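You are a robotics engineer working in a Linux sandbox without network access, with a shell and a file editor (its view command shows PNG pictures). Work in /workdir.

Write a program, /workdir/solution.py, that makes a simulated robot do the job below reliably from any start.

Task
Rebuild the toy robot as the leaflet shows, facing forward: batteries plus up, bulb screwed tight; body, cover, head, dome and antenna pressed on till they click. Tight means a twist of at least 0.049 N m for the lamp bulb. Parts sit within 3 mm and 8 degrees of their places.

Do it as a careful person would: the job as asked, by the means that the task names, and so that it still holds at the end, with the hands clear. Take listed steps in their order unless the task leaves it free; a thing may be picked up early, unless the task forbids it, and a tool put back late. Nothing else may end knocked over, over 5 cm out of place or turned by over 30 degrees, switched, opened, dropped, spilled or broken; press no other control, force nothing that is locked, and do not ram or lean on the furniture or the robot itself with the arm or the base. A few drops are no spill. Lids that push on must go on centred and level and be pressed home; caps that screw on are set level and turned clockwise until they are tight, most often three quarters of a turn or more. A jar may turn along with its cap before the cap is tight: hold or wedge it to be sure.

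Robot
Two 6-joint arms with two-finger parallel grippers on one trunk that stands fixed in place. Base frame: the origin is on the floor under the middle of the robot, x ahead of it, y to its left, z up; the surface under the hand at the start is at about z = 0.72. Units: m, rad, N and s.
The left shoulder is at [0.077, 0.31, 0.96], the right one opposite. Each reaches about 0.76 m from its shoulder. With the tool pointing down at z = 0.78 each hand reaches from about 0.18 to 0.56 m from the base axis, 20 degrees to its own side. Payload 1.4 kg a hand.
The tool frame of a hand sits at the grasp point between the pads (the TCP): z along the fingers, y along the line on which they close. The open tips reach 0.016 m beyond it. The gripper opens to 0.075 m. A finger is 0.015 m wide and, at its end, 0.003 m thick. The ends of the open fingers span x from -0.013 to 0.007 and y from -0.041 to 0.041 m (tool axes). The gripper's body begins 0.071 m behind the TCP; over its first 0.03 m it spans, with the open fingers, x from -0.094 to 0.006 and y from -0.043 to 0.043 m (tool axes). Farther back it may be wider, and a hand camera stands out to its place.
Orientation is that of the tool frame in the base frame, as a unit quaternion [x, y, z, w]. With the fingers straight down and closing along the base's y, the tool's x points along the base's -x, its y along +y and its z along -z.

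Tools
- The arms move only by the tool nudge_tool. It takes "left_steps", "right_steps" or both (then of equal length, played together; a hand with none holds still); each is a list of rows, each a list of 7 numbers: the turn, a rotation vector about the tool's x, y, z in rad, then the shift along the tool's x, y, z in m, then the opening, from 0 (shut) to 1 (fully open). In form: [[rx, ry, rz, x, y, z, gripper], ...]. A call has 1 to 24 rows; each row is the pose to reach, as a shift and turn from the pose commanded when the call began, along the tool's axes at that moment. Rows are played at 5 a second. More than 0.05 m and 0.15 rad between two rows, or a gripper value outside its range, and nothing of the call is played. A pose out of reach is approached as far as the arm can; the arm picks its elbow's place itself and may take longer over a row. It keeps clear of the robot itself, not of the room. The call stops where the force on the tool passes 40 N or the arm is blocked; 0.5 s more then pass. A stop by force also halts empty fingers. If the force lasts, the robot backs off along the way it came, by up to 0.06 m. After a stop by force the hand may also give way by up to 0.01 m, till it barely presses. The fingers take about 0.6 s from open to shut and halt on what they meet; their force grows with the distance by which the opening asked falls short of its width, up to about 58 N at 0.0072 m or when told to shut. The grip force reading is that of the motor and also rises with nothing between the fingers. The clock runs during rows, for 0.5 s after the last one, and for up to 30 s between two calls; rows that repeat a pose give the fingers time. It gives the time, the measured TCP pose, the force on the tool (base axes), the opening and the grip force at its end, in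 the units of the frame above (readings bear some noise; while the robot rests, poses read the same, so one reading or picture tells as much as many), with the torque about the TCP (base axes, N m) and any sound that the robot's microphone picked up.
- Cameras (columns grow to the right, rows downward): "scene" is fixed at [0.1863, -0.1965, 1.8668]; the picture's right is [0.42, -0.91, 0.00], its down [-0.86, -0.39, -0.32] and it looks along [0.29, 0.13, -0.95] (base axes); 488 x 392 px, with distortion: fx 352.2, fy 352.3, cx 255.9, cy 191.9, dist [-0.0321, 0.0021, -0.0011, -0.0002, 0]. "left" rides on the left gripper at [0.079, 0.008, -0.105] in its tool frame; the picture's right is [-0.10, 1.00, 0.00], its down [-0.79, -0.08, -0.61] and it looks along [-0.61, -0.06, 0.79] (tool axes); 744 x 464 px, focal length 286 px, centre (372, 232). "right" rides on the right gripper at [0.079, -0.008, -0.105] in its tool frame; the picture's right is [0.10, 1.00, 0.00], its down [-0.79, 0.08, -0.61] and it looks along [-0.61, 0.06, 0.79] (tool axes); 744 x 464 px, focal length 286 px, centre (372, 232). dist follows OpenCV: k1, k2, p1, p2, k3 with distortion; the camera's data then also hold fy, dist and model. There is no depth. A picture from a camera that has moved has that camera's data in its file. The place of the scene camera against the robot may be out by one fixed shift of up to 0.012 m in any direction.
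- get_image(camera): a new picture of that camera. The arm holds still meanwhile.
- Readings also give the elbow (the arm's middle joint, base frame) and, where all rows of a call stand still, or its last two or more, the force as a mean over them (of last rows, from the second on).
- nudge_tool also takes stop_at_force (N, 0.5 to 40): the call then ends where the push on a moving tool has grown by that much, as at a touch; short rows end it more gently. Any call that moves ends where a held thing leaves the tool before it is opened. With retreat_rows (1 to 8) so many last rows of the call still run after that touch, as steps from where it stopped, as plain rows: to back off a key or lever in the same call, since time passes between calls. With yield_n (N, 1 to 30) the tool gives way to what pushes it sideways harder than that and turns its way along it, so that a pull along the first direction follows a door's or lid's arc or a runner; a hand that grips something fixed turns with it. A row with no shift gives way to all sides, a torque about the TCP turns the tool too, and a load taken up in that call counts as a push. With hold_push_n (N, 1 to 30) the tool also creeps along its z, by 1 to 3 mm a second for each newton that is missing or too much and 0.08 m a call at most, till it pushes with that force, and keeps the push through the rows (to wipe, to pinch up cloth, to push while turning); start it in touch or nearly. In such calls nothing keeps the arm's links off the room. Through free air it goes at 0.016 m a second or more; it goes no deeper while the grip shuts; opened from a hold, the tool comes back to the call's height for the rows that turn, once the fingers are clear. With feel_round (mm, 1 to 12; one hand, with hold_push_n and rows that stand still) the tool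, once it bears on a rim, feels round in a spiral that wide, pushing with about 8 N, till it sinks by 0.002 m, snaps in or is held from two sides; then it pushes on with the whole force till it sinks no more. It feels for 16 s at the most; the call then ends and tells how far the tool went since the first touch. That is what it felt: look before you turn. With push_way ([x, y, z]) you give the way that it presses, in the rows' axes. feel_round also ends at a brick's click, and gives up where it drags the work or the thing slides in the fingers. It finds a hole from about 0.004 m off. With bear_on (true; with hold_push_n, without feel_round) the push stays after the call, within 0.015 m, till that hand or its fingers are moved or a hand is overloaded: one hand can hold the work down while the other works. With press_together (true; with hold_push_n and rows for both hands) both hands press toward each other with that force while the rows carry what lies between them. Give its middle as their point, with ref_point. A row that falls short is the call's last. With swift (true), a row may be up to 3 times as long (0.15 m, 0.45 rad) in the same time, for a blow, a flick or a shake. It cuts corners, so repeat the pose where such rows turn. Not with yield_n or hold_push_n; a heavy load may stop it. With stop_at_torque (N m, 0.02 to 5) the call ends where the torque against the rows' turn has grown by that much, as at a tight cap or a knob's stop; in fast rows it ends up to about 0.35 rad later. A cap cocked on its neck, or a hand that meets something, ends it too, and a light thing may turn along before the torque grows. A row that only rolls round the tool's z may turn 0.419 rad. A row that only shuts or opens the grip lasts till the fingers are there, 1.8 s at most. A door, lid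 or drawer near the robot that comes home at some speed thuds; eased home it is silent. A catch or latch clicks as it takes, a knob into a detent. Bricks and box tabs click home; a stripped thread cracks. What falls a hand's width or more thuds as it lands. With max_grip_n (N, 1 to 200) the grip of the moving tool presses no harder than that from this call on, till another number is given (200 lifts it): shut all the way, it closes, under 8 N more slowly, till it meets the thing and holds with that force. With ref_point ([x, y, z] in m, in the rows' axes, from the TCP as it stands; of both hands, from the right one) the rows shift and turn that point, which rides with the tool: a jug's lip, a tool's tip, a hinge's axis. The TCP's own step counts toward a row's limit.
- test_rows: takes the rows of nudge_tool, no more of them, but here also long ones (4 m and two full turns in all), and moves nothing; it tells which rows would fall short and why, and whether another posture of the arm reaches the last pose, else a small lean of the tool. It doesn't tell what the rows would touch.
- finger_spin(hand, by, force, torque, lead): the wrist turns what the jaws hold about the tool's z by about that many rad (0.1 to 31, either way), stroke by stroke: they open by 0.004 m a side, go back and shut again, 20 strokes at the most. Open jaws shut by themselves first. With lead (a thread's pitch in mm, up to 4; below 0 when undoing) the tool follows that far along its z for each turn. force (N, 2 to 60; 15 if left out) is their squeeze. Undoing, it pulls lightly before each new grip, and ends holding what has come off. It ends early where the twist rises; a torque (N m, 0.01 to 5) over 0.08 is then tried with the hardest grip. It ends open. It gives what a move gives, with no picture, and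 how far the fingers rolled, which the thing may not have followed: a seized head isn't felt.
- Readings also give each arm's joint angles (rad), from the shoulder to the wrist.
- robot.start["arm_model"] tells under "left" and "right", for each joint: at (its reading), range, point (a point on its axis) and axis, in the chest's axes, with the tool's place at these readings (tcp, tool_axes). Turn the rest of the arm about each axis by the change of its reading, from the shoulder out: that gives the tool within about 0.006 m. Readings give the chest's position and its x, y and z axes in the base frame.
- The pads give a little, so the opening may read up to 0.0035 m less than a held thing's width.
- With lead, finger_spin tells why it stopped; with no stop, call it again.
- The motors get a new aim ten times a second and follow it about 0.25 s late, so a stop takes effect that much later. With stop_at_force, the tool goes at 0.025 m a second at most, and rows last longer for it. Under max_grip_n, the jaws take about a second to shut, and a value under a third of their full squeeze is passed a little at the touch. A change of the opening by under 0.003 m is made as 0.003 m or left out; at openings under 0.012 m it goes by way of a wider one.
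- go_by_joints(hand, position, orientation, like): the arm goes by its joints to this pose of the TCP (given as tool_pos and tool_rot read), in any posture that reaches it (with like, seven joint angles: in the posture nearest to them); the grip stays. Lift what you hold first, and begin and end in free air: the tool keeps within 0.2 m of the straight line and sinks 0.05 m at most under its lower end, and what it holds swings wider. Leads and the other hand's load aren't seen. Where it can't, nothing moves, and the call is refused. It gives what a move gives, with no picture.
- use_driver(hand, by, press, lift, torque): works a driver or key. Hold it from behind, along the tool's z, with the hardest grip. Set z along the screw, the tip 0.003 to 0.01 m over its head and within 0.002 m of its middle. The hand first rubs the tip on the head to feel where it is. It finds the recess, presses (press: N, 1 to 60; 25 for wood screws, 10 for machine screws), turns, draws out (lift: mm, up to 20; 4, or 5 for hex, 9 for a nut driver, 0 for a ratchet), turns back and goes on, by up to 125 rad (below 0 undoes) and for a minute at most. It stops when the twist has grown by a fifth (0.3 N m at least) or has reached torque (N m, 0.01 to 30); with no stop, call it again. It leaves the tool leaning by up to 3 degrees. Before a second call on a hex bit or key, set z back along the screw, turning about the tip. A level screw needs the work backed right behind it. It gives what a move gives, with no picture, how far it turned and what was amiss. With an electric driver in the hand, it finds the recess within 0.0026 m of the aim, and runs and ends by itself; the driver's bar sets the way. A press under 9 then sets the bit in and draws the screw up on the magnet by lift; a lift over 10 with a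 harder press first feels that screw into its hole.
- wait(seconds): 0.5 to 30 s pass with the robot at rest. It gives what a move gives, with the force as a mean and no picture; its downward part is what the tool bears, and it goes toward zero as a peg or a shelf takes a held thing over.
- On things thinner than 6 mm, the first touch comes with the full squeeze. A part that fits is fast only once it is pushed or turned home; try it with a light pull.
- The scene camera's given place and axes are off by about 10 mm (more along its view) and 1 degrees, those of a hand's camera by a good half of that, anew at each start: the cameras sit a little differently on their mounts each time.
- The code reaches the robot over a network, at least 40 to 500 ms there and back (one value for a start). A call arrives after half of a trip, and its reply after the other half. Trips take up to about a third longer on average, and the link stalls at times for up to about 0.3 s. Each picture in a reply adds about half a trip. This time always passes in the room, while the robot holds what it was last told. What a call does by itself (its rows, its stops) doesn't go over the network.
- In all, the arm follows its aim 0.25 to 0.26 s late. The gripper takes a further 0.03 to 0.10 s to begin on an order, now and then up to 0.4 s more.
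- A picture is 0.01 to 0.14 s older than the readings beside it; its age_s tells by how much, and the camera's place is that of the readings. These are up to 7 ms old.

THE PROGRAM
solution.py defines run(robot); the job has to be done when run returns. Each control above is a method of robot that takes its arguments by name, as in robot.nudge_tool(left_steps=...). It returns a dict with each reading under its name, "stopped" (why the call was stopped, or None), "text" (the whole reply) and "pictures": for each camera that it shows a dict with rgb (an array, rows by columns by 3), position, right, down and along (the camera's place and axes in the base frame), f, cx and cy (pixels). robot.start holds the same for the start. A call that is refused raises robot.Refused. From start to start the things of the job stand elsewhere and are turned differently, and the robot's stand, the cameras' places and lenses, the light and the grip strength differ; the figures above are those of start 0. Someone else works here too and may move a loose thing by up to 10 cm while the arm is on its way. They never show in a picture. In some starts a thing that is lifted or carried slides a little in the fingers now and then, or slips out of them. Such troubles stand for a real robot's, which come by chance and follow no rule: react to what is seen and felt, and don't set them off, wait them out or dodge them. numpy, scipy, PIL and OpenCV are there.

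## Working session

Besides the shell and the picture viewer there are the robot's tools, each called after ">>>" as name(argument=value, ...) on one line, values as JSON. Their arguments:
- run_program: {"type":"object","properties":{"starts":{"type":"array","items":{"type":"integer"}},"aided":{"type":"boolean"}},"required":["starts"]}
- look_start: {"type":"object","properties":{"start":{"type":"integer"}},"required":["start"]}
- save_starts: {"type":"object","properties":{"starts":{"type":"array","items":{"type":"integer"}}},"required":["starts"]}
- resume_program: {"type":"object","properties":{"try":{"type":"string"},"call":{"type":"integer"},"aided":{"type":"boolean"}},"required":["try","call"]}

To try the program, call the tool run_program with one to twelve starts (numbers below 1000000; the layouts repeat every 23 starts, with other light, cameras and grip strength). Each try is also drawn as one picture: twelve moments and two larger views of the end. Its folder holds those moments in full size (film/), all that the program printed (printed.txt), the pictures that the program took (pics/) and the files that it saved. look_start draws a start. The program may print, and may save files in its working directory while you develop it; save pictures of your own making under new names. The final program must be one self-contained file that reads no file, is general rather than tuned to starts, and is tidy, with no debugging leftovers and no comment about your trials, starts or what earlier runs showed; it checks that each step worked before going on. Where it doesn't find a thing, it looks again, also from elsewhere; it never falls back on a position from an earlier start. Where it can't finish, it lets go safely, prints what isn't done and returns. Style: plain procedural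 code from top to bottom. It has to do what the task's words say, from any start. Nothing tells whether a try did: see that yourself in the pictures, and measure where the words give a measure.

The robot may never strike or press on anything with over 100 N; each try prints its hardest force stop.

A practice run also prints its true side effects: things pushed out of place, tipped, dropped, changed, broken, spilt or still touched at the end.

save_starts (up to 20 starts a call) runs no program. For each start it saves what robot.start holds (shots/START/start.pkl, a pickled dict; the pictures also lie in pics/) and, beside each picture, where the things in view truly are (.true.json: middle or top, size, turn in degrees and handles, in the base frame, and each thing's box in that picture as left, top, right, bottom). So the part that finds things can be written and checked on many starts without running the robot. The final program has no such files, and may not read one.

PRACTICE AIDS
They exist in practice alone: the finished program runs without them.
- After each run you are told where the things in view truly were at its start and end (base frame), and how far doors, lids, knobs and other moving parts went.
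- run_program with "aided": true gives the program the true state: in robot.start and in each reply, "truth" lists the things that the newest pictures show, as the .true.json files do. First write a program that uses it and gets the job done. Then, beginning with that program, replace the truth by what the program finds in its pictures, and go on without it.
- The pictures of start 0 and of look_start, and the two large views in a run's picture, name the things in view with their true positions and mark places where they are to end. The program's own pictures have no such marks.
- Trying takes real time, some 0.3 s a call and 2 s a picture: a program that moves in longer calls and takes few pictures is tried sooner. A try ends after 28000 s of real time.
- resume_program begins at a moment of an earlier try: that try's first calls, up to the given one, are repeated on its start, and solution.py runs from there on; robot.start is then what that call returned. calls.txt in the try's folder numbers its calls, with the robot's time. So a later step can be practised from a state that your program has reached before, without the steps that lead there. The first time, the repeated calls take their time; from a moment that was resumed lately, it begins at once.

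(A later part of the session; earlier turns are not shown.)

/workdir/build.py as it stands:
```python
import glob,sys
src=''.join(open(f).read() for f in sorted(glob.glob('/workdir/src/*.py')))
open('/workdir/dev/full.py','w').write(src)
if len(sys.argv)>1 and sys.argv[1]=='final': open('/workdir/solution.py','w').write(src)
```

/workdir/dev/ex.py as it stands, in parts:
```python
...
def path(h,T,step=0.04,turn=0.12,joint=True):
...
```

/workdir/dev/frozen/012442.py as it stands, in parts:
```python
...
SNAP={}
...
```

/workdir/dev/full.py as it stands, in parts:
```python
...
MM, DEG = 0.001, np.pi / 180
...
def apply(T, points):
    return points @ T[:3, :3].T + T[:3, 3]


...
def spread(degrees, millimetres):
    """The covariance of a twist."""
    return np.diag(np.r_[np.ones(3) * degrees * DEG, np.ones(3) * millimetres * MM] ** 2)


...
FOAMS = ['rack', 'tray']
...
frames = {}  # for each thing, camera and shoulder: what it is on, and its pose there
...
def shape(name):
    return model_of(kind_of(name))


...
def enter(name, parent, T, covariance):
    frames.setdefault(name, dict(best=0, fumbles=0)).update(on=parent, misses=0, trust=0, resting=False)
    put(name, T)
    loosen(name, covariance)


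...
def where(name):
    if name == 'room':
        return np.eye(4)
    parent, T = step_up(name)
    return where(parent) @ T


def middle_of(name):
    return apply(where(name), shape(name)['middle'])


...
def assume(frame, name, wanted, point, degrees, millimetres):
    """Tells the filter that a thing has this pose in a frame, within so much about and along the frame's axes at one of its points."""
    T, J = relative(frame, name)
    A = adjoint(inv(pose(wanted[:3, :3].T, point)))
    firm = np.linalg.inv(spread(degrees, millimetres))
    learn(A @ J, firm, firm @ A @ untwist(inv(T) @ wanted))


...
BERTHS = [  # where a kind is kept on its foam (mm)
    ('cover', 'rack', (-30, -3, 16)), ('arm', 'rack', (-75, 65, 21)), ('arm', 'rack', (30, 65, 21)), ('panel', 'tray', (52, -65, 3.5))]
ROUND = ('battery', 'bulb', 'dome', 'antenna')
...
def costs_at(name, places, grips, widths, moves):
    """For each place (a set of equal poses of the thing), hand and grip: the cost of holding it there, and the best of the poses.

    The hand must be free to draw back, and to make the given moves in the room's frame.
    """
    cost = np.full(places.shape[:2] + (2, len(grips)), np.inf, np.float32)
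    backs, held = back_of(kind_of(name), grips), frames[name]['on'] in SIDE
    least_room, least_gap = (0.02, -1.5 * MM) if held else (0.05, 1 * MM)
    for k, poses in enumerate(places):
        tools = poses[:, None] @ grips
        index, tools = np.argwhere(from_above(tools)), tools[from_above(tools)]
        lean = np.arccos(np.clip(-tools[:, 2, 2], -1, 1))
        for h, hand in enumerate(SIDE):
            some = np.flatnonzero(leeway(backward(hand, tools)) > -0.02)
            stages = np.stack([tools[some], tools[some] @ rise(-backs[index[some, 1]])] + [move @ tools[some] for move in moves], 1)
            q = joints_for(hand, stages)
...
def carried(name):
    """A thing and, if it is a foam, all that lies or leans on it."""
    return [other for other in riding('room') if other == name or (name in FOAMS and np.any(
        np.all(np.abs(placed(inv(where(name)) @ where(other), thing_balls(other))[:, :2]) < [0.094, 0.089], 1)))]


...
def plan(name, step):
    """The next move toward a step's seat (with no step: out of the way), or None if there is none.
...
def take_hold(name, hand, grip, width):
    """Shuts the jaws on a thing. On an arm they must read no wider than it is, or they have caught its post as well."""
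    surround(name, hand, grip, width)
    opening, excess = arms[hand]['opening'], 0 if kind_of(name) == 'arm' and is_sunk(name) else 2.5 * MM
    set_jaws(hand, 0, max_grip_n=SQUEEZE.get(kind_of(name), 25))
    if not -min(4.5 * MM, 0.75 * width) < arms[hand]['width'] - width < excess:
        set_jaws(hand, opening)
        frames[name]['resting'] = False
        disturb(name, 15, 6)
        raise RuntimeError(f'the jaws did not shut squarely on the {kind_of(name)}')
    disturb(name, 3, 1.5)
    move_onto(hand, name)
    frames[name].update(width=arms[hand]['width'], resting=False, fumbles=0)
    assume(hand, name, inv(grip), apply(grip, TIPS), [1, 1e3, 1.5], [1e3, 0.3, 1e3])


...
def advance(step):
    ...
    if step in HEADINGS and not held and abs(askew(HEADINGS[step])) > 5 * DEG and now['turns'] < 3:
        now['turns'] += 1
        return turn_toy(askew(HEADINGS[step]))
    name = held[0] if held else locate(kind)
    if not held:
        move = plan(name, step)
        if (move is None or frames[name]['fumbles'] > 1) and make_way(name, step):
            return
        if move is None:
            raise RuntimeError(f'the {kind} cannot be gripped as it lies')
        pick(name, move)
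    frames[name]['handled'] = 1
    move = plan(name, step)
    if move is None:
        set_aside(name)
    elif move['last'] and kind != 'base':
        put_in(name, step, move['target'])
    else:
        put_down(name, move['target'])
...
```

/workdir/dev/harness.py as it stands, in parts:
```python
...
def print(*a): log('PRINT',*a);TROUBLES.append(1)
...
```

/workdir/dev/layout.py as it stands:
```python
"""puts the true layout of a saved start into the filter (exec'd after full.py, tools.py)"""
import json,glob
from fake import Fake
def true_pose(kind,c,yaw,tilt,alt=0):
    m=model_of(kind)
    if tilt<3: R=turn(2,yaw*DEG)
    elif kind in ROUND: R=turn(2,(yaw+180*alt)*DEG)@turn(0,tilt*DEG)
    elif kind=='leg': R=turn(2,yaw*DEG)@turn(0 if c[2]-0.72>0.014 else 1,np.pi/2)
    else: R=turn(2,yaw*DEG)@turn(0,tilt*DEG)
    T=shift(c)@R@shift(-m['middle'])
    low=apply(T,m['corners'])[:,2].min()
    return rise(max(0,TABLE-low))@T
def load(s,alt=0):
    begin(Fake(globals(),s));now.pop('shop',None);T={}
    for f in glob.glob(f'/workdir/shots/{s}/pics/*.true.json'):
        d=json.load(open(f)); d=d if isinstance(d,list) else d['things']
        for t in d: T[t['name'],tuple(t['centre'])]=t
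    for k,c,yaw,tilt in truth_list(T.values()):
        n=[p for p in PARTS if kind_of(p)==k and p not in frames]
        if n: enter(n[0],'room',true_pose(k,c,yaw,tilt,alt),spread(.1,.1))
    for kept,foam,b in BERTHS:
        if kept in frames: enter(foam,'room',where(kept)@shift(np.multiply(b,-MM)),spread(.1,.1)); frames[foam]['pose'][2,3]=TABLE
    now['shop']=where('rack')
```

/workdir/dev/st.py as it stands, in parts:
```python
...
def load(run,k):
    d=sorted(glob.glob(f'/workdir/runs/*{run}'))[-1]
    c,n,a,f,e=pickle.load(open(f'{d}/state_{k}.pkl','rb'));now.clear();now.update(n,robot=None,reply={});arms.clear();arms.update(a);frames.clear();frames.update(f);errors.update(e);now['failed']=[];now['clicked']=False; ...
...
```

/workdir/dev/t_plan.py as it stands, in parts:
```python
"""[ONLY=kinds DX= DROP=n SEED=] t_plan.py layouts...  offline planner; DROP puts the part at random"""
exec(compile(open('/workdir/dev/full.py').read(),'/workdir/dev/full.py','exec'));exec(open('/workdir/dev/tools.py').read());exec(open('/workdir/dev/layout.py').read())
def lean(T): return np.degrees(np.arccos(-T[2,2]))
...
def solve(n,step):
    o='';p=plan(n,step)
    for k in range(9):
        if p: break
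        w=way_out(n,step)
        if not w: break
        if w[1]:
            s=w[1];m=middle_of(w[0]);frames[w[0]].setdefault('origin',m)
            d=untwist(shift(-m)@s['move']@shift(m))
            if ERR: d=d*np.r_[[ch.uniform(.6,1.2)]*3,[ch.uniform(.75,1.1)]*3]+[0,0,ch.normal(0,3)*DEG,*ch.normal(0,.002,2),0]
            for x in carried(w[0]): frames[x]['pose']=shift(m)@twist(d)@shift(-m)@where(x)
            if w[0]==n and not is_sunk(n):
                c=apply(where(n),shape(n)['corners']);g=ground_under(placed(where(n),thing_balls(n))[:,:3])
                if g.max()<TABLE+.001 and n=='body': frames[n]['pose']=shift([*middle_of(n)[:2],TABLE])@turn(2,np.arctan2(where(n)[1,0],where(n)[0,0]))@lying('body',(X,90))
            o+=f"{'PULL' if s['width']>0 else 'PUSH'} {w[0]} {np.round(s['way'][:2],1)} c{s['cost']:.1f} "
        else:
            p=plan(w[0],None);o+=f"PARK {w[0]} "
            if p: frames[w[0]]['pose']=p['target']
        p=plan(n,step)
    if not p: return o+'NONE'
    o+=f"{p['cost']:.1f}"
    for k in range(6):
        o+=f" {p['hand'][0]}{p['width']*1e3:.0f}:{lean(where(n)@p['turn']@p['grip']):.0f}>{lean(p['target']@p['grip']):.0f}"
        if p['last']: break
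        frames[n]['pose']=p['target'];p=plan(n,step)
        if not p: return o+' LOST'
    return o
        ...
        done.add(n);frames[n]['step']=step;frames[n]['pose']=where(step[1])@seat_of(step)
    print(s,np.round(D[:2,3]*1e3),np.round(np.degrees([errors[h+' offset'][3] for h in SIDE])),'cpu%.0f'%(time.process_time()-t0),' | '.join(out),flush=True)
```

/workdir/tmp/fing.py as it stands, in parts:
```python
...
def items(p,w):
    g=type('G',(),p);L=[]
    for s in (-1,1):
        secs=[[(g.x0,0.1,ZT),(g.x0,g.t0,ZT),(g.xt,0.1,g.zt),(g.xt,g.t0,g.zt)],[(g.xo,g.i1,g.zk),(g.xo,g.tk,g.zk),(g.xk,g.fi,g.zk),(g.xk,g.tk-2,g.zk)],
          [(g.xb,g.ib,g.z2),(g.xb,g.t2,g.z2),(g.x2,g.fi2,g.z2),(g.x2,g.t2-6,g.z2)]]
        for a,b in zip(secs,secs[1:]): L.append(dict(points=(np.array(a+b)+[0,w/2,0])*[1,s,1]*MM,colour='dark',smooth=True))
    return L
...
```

View /workdir/tmp/m.png

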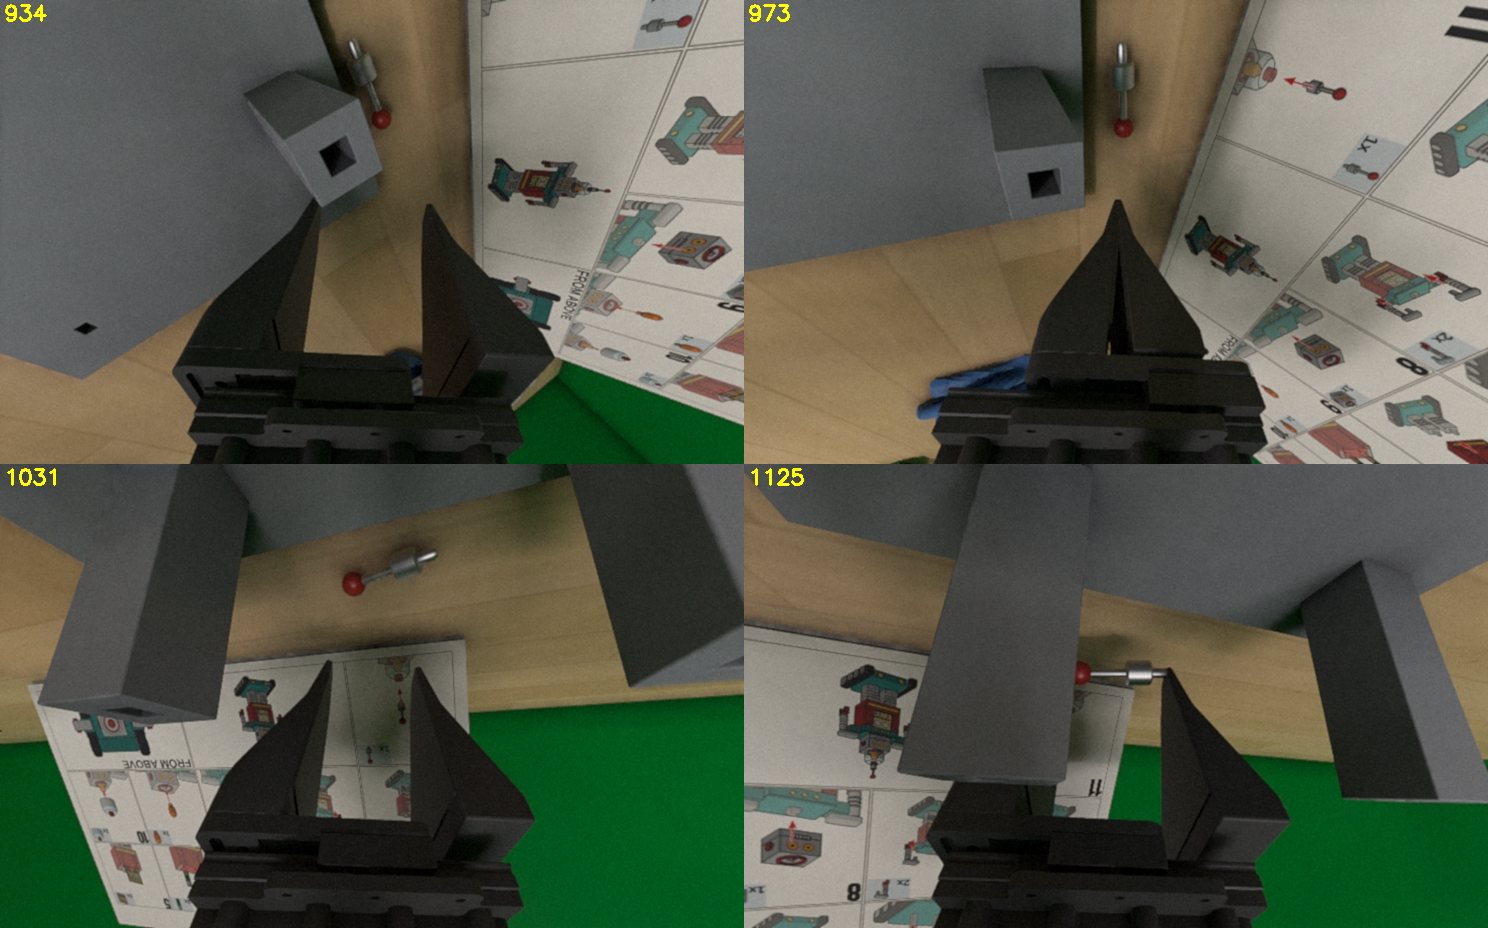

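```bash
cd /workdir; export OMP_NUM_THREADS=1 OPENBLAS_NUM_THREADS=1; cat > tmp/d.py <<'E'
exec(open('dev/st.py').read())
import json
for d in sorted(glob.glob('runs/026_start*'))+sorted(glob.glob('runs/024_start*'))+sorted(glob.glob('runs/023_start*'))+sorted(glob.glob('runs/022_start*')):
    s=int(d.split('start')[1]);T={}
    for f in glob.glob(f'/workdir/shots/{s%23}/pics/*.true.json'):
        x=json.load(open(f)); x=x if isinstance(x,list) else x['things']
        for t in x: T[t['name']]=t
    try: load(d[5:],1)
    except Exception as e: continue
    o=[]
    for n,tn in (('antenna','antenna'),('bulb','lamp bulb'),('dome','lamp dome')):
        if n in frames and tn in T and T[tn]['tilt']>20 and np.linalg.norm(middle_of(n)-T[tn]['centre'])<.025:
            a=where(n)[:3,2];o.append(f"{n} axis {np.degrees(np.arctan2(a[1],a[0])):.0f} true {T[tn]['yaw']:.0f}")
    print(s%23,*o,sep=' | ')
E
python tmp/d.py | sort -n | awk '!s[$1]++' 
```

```text
0 | antenna axis 154 true -25 | bulb axis 177 true -1
1 | antenna axis 89 true -180 | bulb axis -142 true 37 | dome axis 6 true 109
2 | antenna axis -161 true 19 | bulb axis 37 true -143
3 | antenna axis 37 true -139 | bulb axis -145 true 38 | dome axis -117 true -8
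4 | antenna axis -110 true 77 | bulb axis -60 true 120
5
6 | antenna axis -116 true 68 | bulb axis -91 true 86
7 | antenna axis -98 true 169 | bulb axis 23 true -156 | dome axis -23 true -113
8 | antenna axis -97 true 81 | bulb axis 125 true 131 | dome axis -83 true -51
9 | antenna axis -114 true 71 | dome axis 166 true -164
10 | antenna axis -91 true 87 | dome axis 12 true 42
11 | antenna axis -161 true 19 | bulb axis 111 true -69
12 | antenna axis -143 true 35 | bulb axis -89 true 159
13
14 | antenna axis 67 true -114 | bulb axis -1 true -149
15 | antenna axis -157 true 20 | bulb axis -101 true 170 | dome axis -77 true 30
16 | antenna axis 58 true -122 | bulb axis -106 true 72 | dome axis -36 true 91
17 | antenna axis 174 true -5 | bulb axis 151 true -28
18 | antenna axis -6 true 174 | bulb axis -137 true 42
19 | antenna axis -112 true 158 | bulb axis -178 true 3
20 | antenna axis -96 true 81 | dome axis -40 true -130
21 | antenna axis -66 true 94 | bulb axis -148 true 32 | dome axis -90 true 115
22 | antenna axis 110 true -71 | dome axis -40 true -129
```

```bash
cd /workdir; export OMP_NUM_THREADS=1 OPENBLAS_NUM_THREADS=1; python tmp/d.py | sort -n > tmp/axes.txt; python - <<'E'
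import re,collections,numpy as np
A=collections.defaultdict(list)
for l in open('/workdir/tmp/axes.txt'):
    s=int(l.split()[0])
    for n,a,t in re.findall(r'(\w+) axis (-?\d+) true (-?\d+)',l): A[s,n].append((int(a),int(t)))
out={}
for k,v in A.items():
    t=v[0][1];good=[a for a,_ in v if abs((a-t)%360-180)<25]
    out[k]=(t+180)%360 if good else v[-1][0]
p='/workdir/dev/layout.py';s=open(p).read()
s=s.replace("def true_pose(","AXES="+repr(out)+"\ndef true_pose(")
s=s.replace("        if n: enter(n[0],'room',true_pose","        if k in ROUND: yaw=AXES.get((s%23,k),yaw+180)+90\n        if n: enter(n[0],'room',true_pose")
open(p,'w').write(s)
E
python dev/plan_view.py 21 20 8 19 22 7; (ONLY=antenna,bulb,dome ERR=1 SEED=1 timeout 570 python dev/t_plan.py 0 1 2 3 4 5 6 7 8 9 10 11 > tmp/o1.txt 2>&1 &) ; ONLY=antenna,bulb,dome ERR=1 SEED=2 timeout 570 python dev/t_plan.py 12 13 14 15 16 17 18 19 20 21 22 > tmp/o2.txt 2>&1; sleep 5; cat tmp/o1.txt tmp/o2.txt | cut -c1-300
```

```text
0 [ 1. 11.] [1. 1.] cpu27 bulb 8.7 r29:0>0 r15:8>83 | dome 0.2 r40:8>8 | ante 4.6 r12:45>45
1 [-9. -1.] [-1. -5.] cpu31 bulb 3.9 r15:8>83 | dome 4.4 r40:24>23 l40:38>52 | ante 9.6 r12:0>0 l12:45>45
2 [-15.  11.] [-1.  0.] cpu13 bulb 3.8 r15:8>83 | dome 0.2 r40:8>8 | ante 5.0 r4:45>45
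3 [ 4. -6.] [0. 2.] cpu29 bulb 4.8 r15:15>75 | dome 4.4 r40:24>23 r40:38>52 | ante 5.2 r12:23>68
4 [16.  9.] [0. 1.] cpu25 bulb 5.2 r15:15>90 | dome 0.2 r40:8>8 | ante 5.1 r4:45>45
5 [-15.  -0.] [1. 2.] cpu24 bulb 10.1 r29:23>8 r15:8>83 | dome 0.2 r40:8>8 | ante 5.2 r12:23>68
6 [ 15. -10.] [1. 3.] cpu15 bulb 3.8 r15:8>83 | dome 1.5 r40:30>60 | ante 4.6 r12:45>45
7 [-5.  5.] [-0.  4.] cpu50 bulb 5.6 r15:15>90 | dome 1.7 r40:33>60 | ante PUSH rack [1. 0.] c0.0 4.7 r12:45>45
8 [-3.  4.] [-4.  1.] cpu46 bulb PULL rack [-1. -0.] c0.0 9.1 r29:30>0 l15:0>90 | dome 4.4 r40:24>23 l40:38>52 | ante NONE
9 [ 4. 10.] [-3. -1.] cpu15 bulb 1.2 r15:0>0 | dome 4.4 r40:24>23 r40:38>52 | ante 5.2 r12:23>68
10 [20. -2.] [-1.  2.] cpu18 bulb 1.1 r15:0>0 | dome 5.4 r40:45>45 l40:38>52 | ante 5.1 r12:30>60
12 [-10.  -5.] [ 3. -1.] cpu37 bulb PUSH rack [1. 0.] c0.0 3.8 r15:8>83 | dome 0.3 r40:8>8 | ante 4.6 r12:45>45
13 [-14.  -4.] [-3.  2.] cpu29 bulb 7.7 r15:0>0 r15:8>83 | dome 5.4 r40:45>45 r40:38>52 | ante 4.6 r12:45>45
14 [15.  3.] [-3. -1.] cpu27 bulb 8.7 r29:0>0 l15:0>90 | dome 0.3 r40:8>8 | ante 5.1 r12:30>60
15 [-12. -10.] [ 0. -1.] cpu33 bulb PUSH bulb [-0.3 -1. ] c0.0 3.8 r15:8>83 | dome 4.4 r40:24>23 l40:38>52 | ante 4.6 r12:45>45
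16 [-18.  -1.] [ 4. -2.] cpu16 bulb 3.8 r15:8>83 | dome 4.3 r40:22>23 l40:38>52 | ante 5.0 r12:38>52
17 [-20.  -5.] [-2.  4.] cpu24 bulb 7.7 r15:0>0 l15:0>90 | dome 0.2 r40:8>8 | ante 4.6 r12:45>45
18 [-6.  1.] [-2.  2.] cpu13 bulb 4.0 r15:8>83 | dome 0.2 r40:8>8 | ante 5.3 r12:0>90
19 [ 12. -10.] [1. 2.] cpu28 bulb 8.7 r29:0>0 r15:8>83 | dome 0.2 r40:8>8 | ante 5.0 r4:45>45
20 [-5. -1.] [-1.  3.] cpu16 - | dome 1.7 r40:33>60 | ante 5.2 r4:45>45
21 [-9. -9.] [-2. -2.] cpu57 bulb 8.9 r29:0>0 l15:0>90 | dome 4.4 r40:24>23 l40:38>52 | ante PULL rack [-1. -0.] c0.1 11.6 r48:30>0 r12:45>45
22 [6. 5.] [-0. -1.] cpu15 - | dome 1.6 r40:30>60 | ante 4.7 r12:38>52
```

```bash
cd /workdir; export OMP_NUM_THREADS=1 OPENBLAS_NUM_THREADS=1; for s in 22 45 68; do for d in runs/02*_start$s; do [ -f $d/log.txt ] && { echo $d; grep -e "inspect: bulb" -e "way_out" $d/log.txt | head -4 | cut -c1-150; }; done; done; cat > tmp/d.py <<'E'
exec(open('dev/st.py').read())
for r in ('023_start45','024_start68'):
  try:
    d=glob.glob('runs/*'+r[3:])[-1];REC,SNAP=pickle.load(open(d+'/rec.pkl','rb'))
    for c in sorted(SNAP):
        if SNAP[c][4].get('bulb',0)>.7: W=SNAP[c][2]['bulb'];print(d,c,np.round(apply(W,shape('bulb')['middle']),3),np.degrees(np.arctan2(W[1,2],W[0,2])));break
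  except Exception as e: print(e)
E
python tmp/d.py
```

```text
runs/023_start45
[171 260s]  way_out: body -> body left way [-0.4  -0.92  0.  ] travel 46 cost 0.7
[658 1154s]  inspect: bulb True doubt 2.2 rivals 0 est [662, -326, 727] y166 t89 true [659, -334, 727] y-13 t90
[658 1154s]  way_out: None
[669 1171s]  inspect: bulb True doubt 2.1 rivals 0 est [662, -326, 727] y166 t89 true [659, -334, 727] y-13 t90
runs/024_start68
[171 278s]  way_out: body -> tray left w-7 way [-0.08 -1.    0.  ] travel 28 cost 0.0
[677 1216s]  inspect: bulb True doubt 2.4 rivals 0 est [663, -330, 727] y167 t92 true [659, -334, 727] y-13 t90
[677 1216s]  way_out: bulb -> rack right w22 way [-0.64  0.77 -0.  ] travel 35 cost 0.1
[701 1267s]  inspect: bulb True doubt 2.1 rivals 0 est [663, -330, 727] y167 t92 true [659, -334, 727] y-13 t90
runs/023_start45 652 [ 0.66 -0.33  0.73] 75.85970987964293
runs/024_start68 670 [ 0.66 -0.33  0.73] 76.85509199170664
```

View /workdir/tmp/m.png

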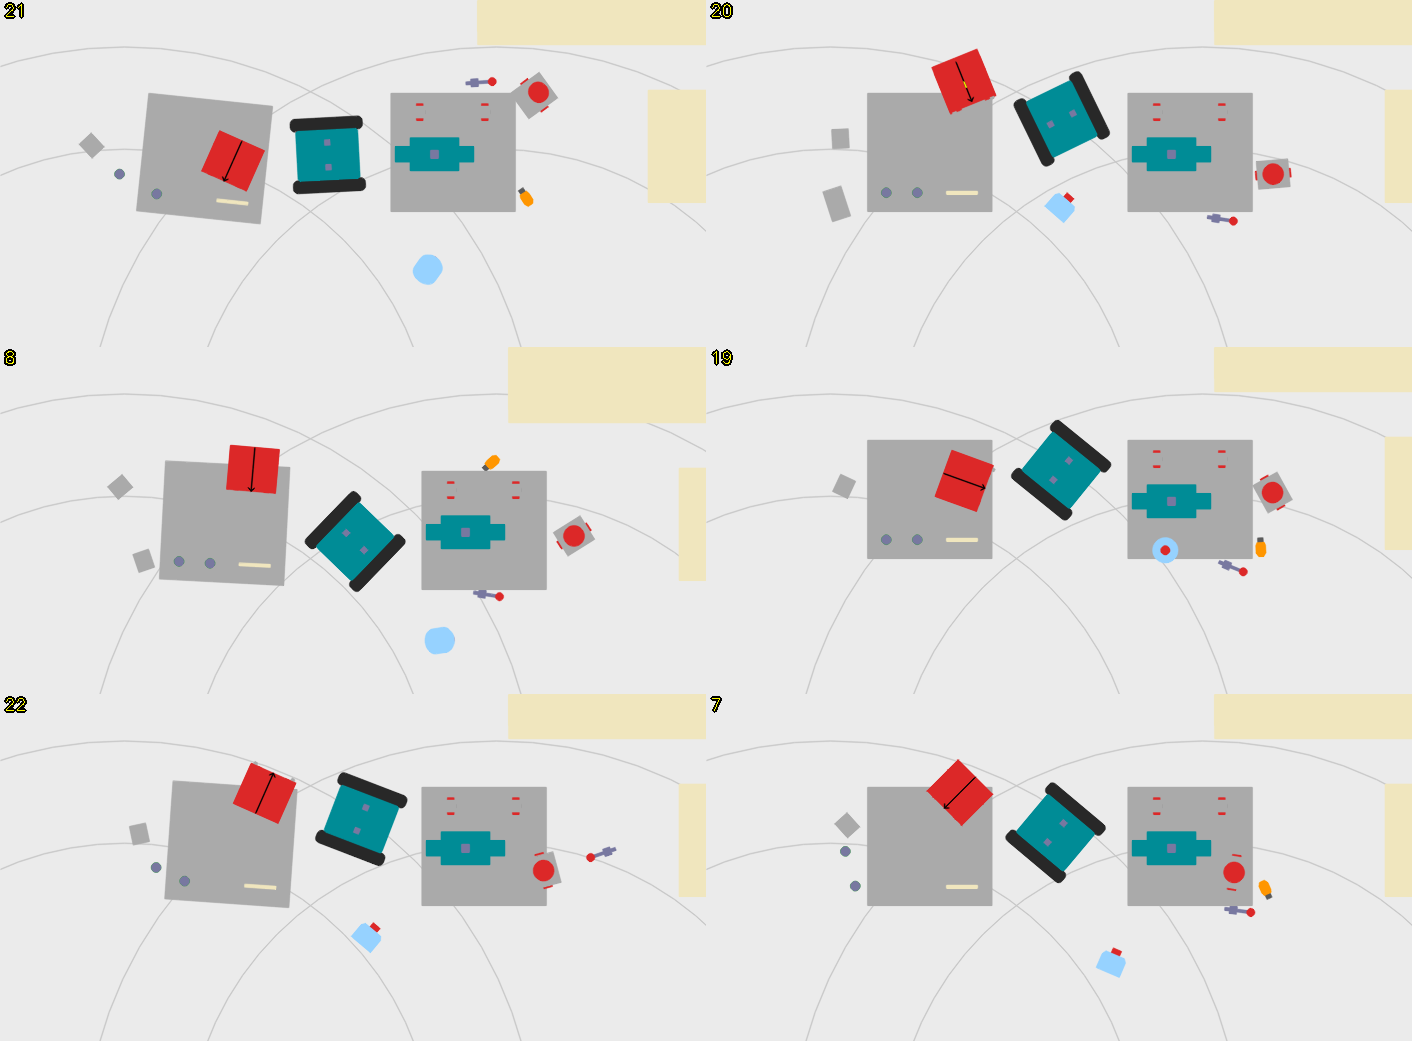

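```bash
cd /workdir; export OMP_NUM_THREADS=1 OPENBLAS_NUM_THREADS=1; python - <<'E'
import sys
sys.path.insert(0,'/workdir/dev'); from ed import *
sub('h',"    least_room, least_gap = (0.02, -1.5 * MM) if held else (0.05, 1 * MM)","    least_room, least_gap = (0.02, -1.5 * MM) if held or frames[name].get('awkward') else (0.05, 1 * MM)")
sub('j',"""        if move is None:
            raise RuntimeError(f'the {kind} cannot be gripped as it lies')""","""        if move is None:
            frames[name]['awkward'] = True
            raise RuntimeError(f'the {kind} cannot be gripped as it lies')""")
sub('i',"resting=False, fumbles=0)\n    assume(","resting=False, fumbles=0, awkward=False)\n    assume(")
p='/workdir/dev/layout.py';s=open(p).read()
s=s.replace("    for kept,foam,b in BERTHS:","    if s%23==22: enter('bulb','room',true_pose('bulb',np.array([.659,-.334,.727]),76+90,90),spread(.1,.1))\n    if s%23==20: enter('bulb','room',true_pose('bulb',np.array([.487,-.305,.742]),0,0),spread(.1,.1))\n    for kept,foam,b in BERTHS:")
open(p,'w').write(s)
p='/workdir/dev/t_plan.py';s=open(p).read()
s=s.replace("        if not w: break\n","        if not w:\n            if frames[n].get('awkward'): break\n            frames[n]['awkward']=True;o+='AWK ';p=plan(n,step);continue\n")
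s=s.replace("for x in carried(w[0]): frames","for x in carried(w[0])+s['met']: frames").replace("    o+=f\"{p['cost']:.1f}\"\n","    o+=f\"{p['cost']:.1f}\";frames[n]['awkward']=False\n")
s=s.replace("' | '.join(out),flush","' | '.join(out),{f:round(np.linalg.norm(middle_of(f)-frames[f]['origin'])*1e3) for f in FOAMS if 'origin' in frames[f]},flush")
open(p,'w').write(s)
E
python build.py; (ONLY=antenna,bulb ERR=1 SEED=3 timeout 570 python dev/t_plan.py 21 8 22 21 8 22 21 8 22 21 8 > tmp/o1.txt 2>&1 &) ; ONLY=antenna,bulb ERR=1 SEED=4 timeout 570 python dev/t_plan.py 8 21 22 8 21 22 8 21 22 8 21 > tmp/o2.txt 2>&1; sleep 5; cat tmp/o1.txt tmp/o2.txt | sed -e 's/ c[0-9.]* / /g' | sort -n -s -k1,1| cut -c1-300
```

```text
8 [ -9. -12.] [-0. -2.] cpu72 bulb PULL rack [-1. -0.] 9.1 r29:30>0 l15:0>90 | ante AWK NONE {'rack': 37}
8 [16. -9.] [ 2. -2.] cpu66 bulb PULL rack [-1. -0.] 9.1 r29:30>0 r15:8>83 | ante AWK NONE {'rack': 30}
8 [19. -9.] [-4. -1.] cpu97 bulb PULL rack [-0.6 -0.8] 10.6 r29:23>8 r15:8>83 | ante PULL rack [-0.6  0.8] AWK PUSH antenna [0. 1.] NONE {'rack': 30}
8 [19.  0.] [-0.  4.] cpu84 bulb PULL rack [-0.6 -0.8] PULL rack [-0.6  0.8] 9.1 r29:30>0 r15:8>83 | ante AWK NONE {'rack': 30}
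8 [  9. -10.] [-2. -2.] cpu65 bulb PULL rack [-1. -0.] 9.1 r29:30>0 l15:0>90 | ante AWK NONE {'rack': 32}
8 [19.  7.] [-2. -0.] cpu69 bulb PULL rack [-1. -0.] 10.5 r29:23>8 r15:8>83 | ante AWK NONE {'rack': 28}
11 [-5. 11.] [-1. -4.] cpu37 bulb PUSH rack [1. 0.] 3.8 r15:8>83 | dome 0.4 r40:15>15 | ante 4.6 r12:45>45
21 [-18.  -6.] [-1. -1.] cpu59 bulb 8.9 r29:0>0 r15:8>83 | ante PULL rack [-1. -0.] 11.6 r48:30>0 r12:45>45 {'rack': 25}
21 [ 5. -7.] [-2. -5.] cpu60 bulb 8.9 r29:0>0 r15:8>83 | ante PULL rack [-1. -0.] 12.3 r48:30>0 r12:45>45 {'rack': 19}
21 [19.  2.] [-3. -0.] cpu111 bulb 8.9 r29:0>0 r15:8>83 | ante PULL rack [-0.6 -0.8] PULL rack [-0.6  0.8] PUSH rack [-0.1  1. ] PUSH antenna [1.  0.1] 12.0 r48:37>8 l12:45>45 {'rack': 31}
21 [-0. -0.] [-5.  3.] cpu79 bulb 8.9 r29:0>0 r15:8>83 | ante PULL rack [-1. -0.] PULL rack [-0.6  0.8] 11.7 r48:30>0 r12:45>45 {'rack': 33}
21 [19.  2.] [1. 1.] cpu97 bulb 8.9 r29:0>0 r15:8>83 | ante PULL rack [-0.6 -0.8] AWK PUSH antenna [-0.1  1. ] NONE {'rack': 24}
22 [-12.   8.] [-3.  3.] cpu49 bulb PULL rack [-0.6  0.8] 8.9 r15:15>0 l15:0>90 | ante 4.7 r12:38>52 {'rack': 35}
22 [-0. -9.] [-1. -0.] cpu47 bulb PULL rack [-0.6  0.8] 9.1 r29:30>0 l15:0>90 | ante 4.7 r12:38>52 {'rack': 30}
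22 [17. -3.] [1. 3.] cpu74 bulb PULL rack [-0.6  0.8] PULL rack [-0.6 -0.8] PUSH bulb [0.2 1. ] 9.3 r29:37>8 l15:8>83 | ante 4.7 r12:38>52 {'rack': 36}
22 [15. -4.] [0. 4.] cpu80 bulb PULL rack [-0.6  0.8] PULL rack [-0.6 -0.8] PUSH bulb [ 1.  -0.2] 9.5 r29:37>8 l15:0>90 | ante 4.7 r12:38>52 {'rack': 30}
```

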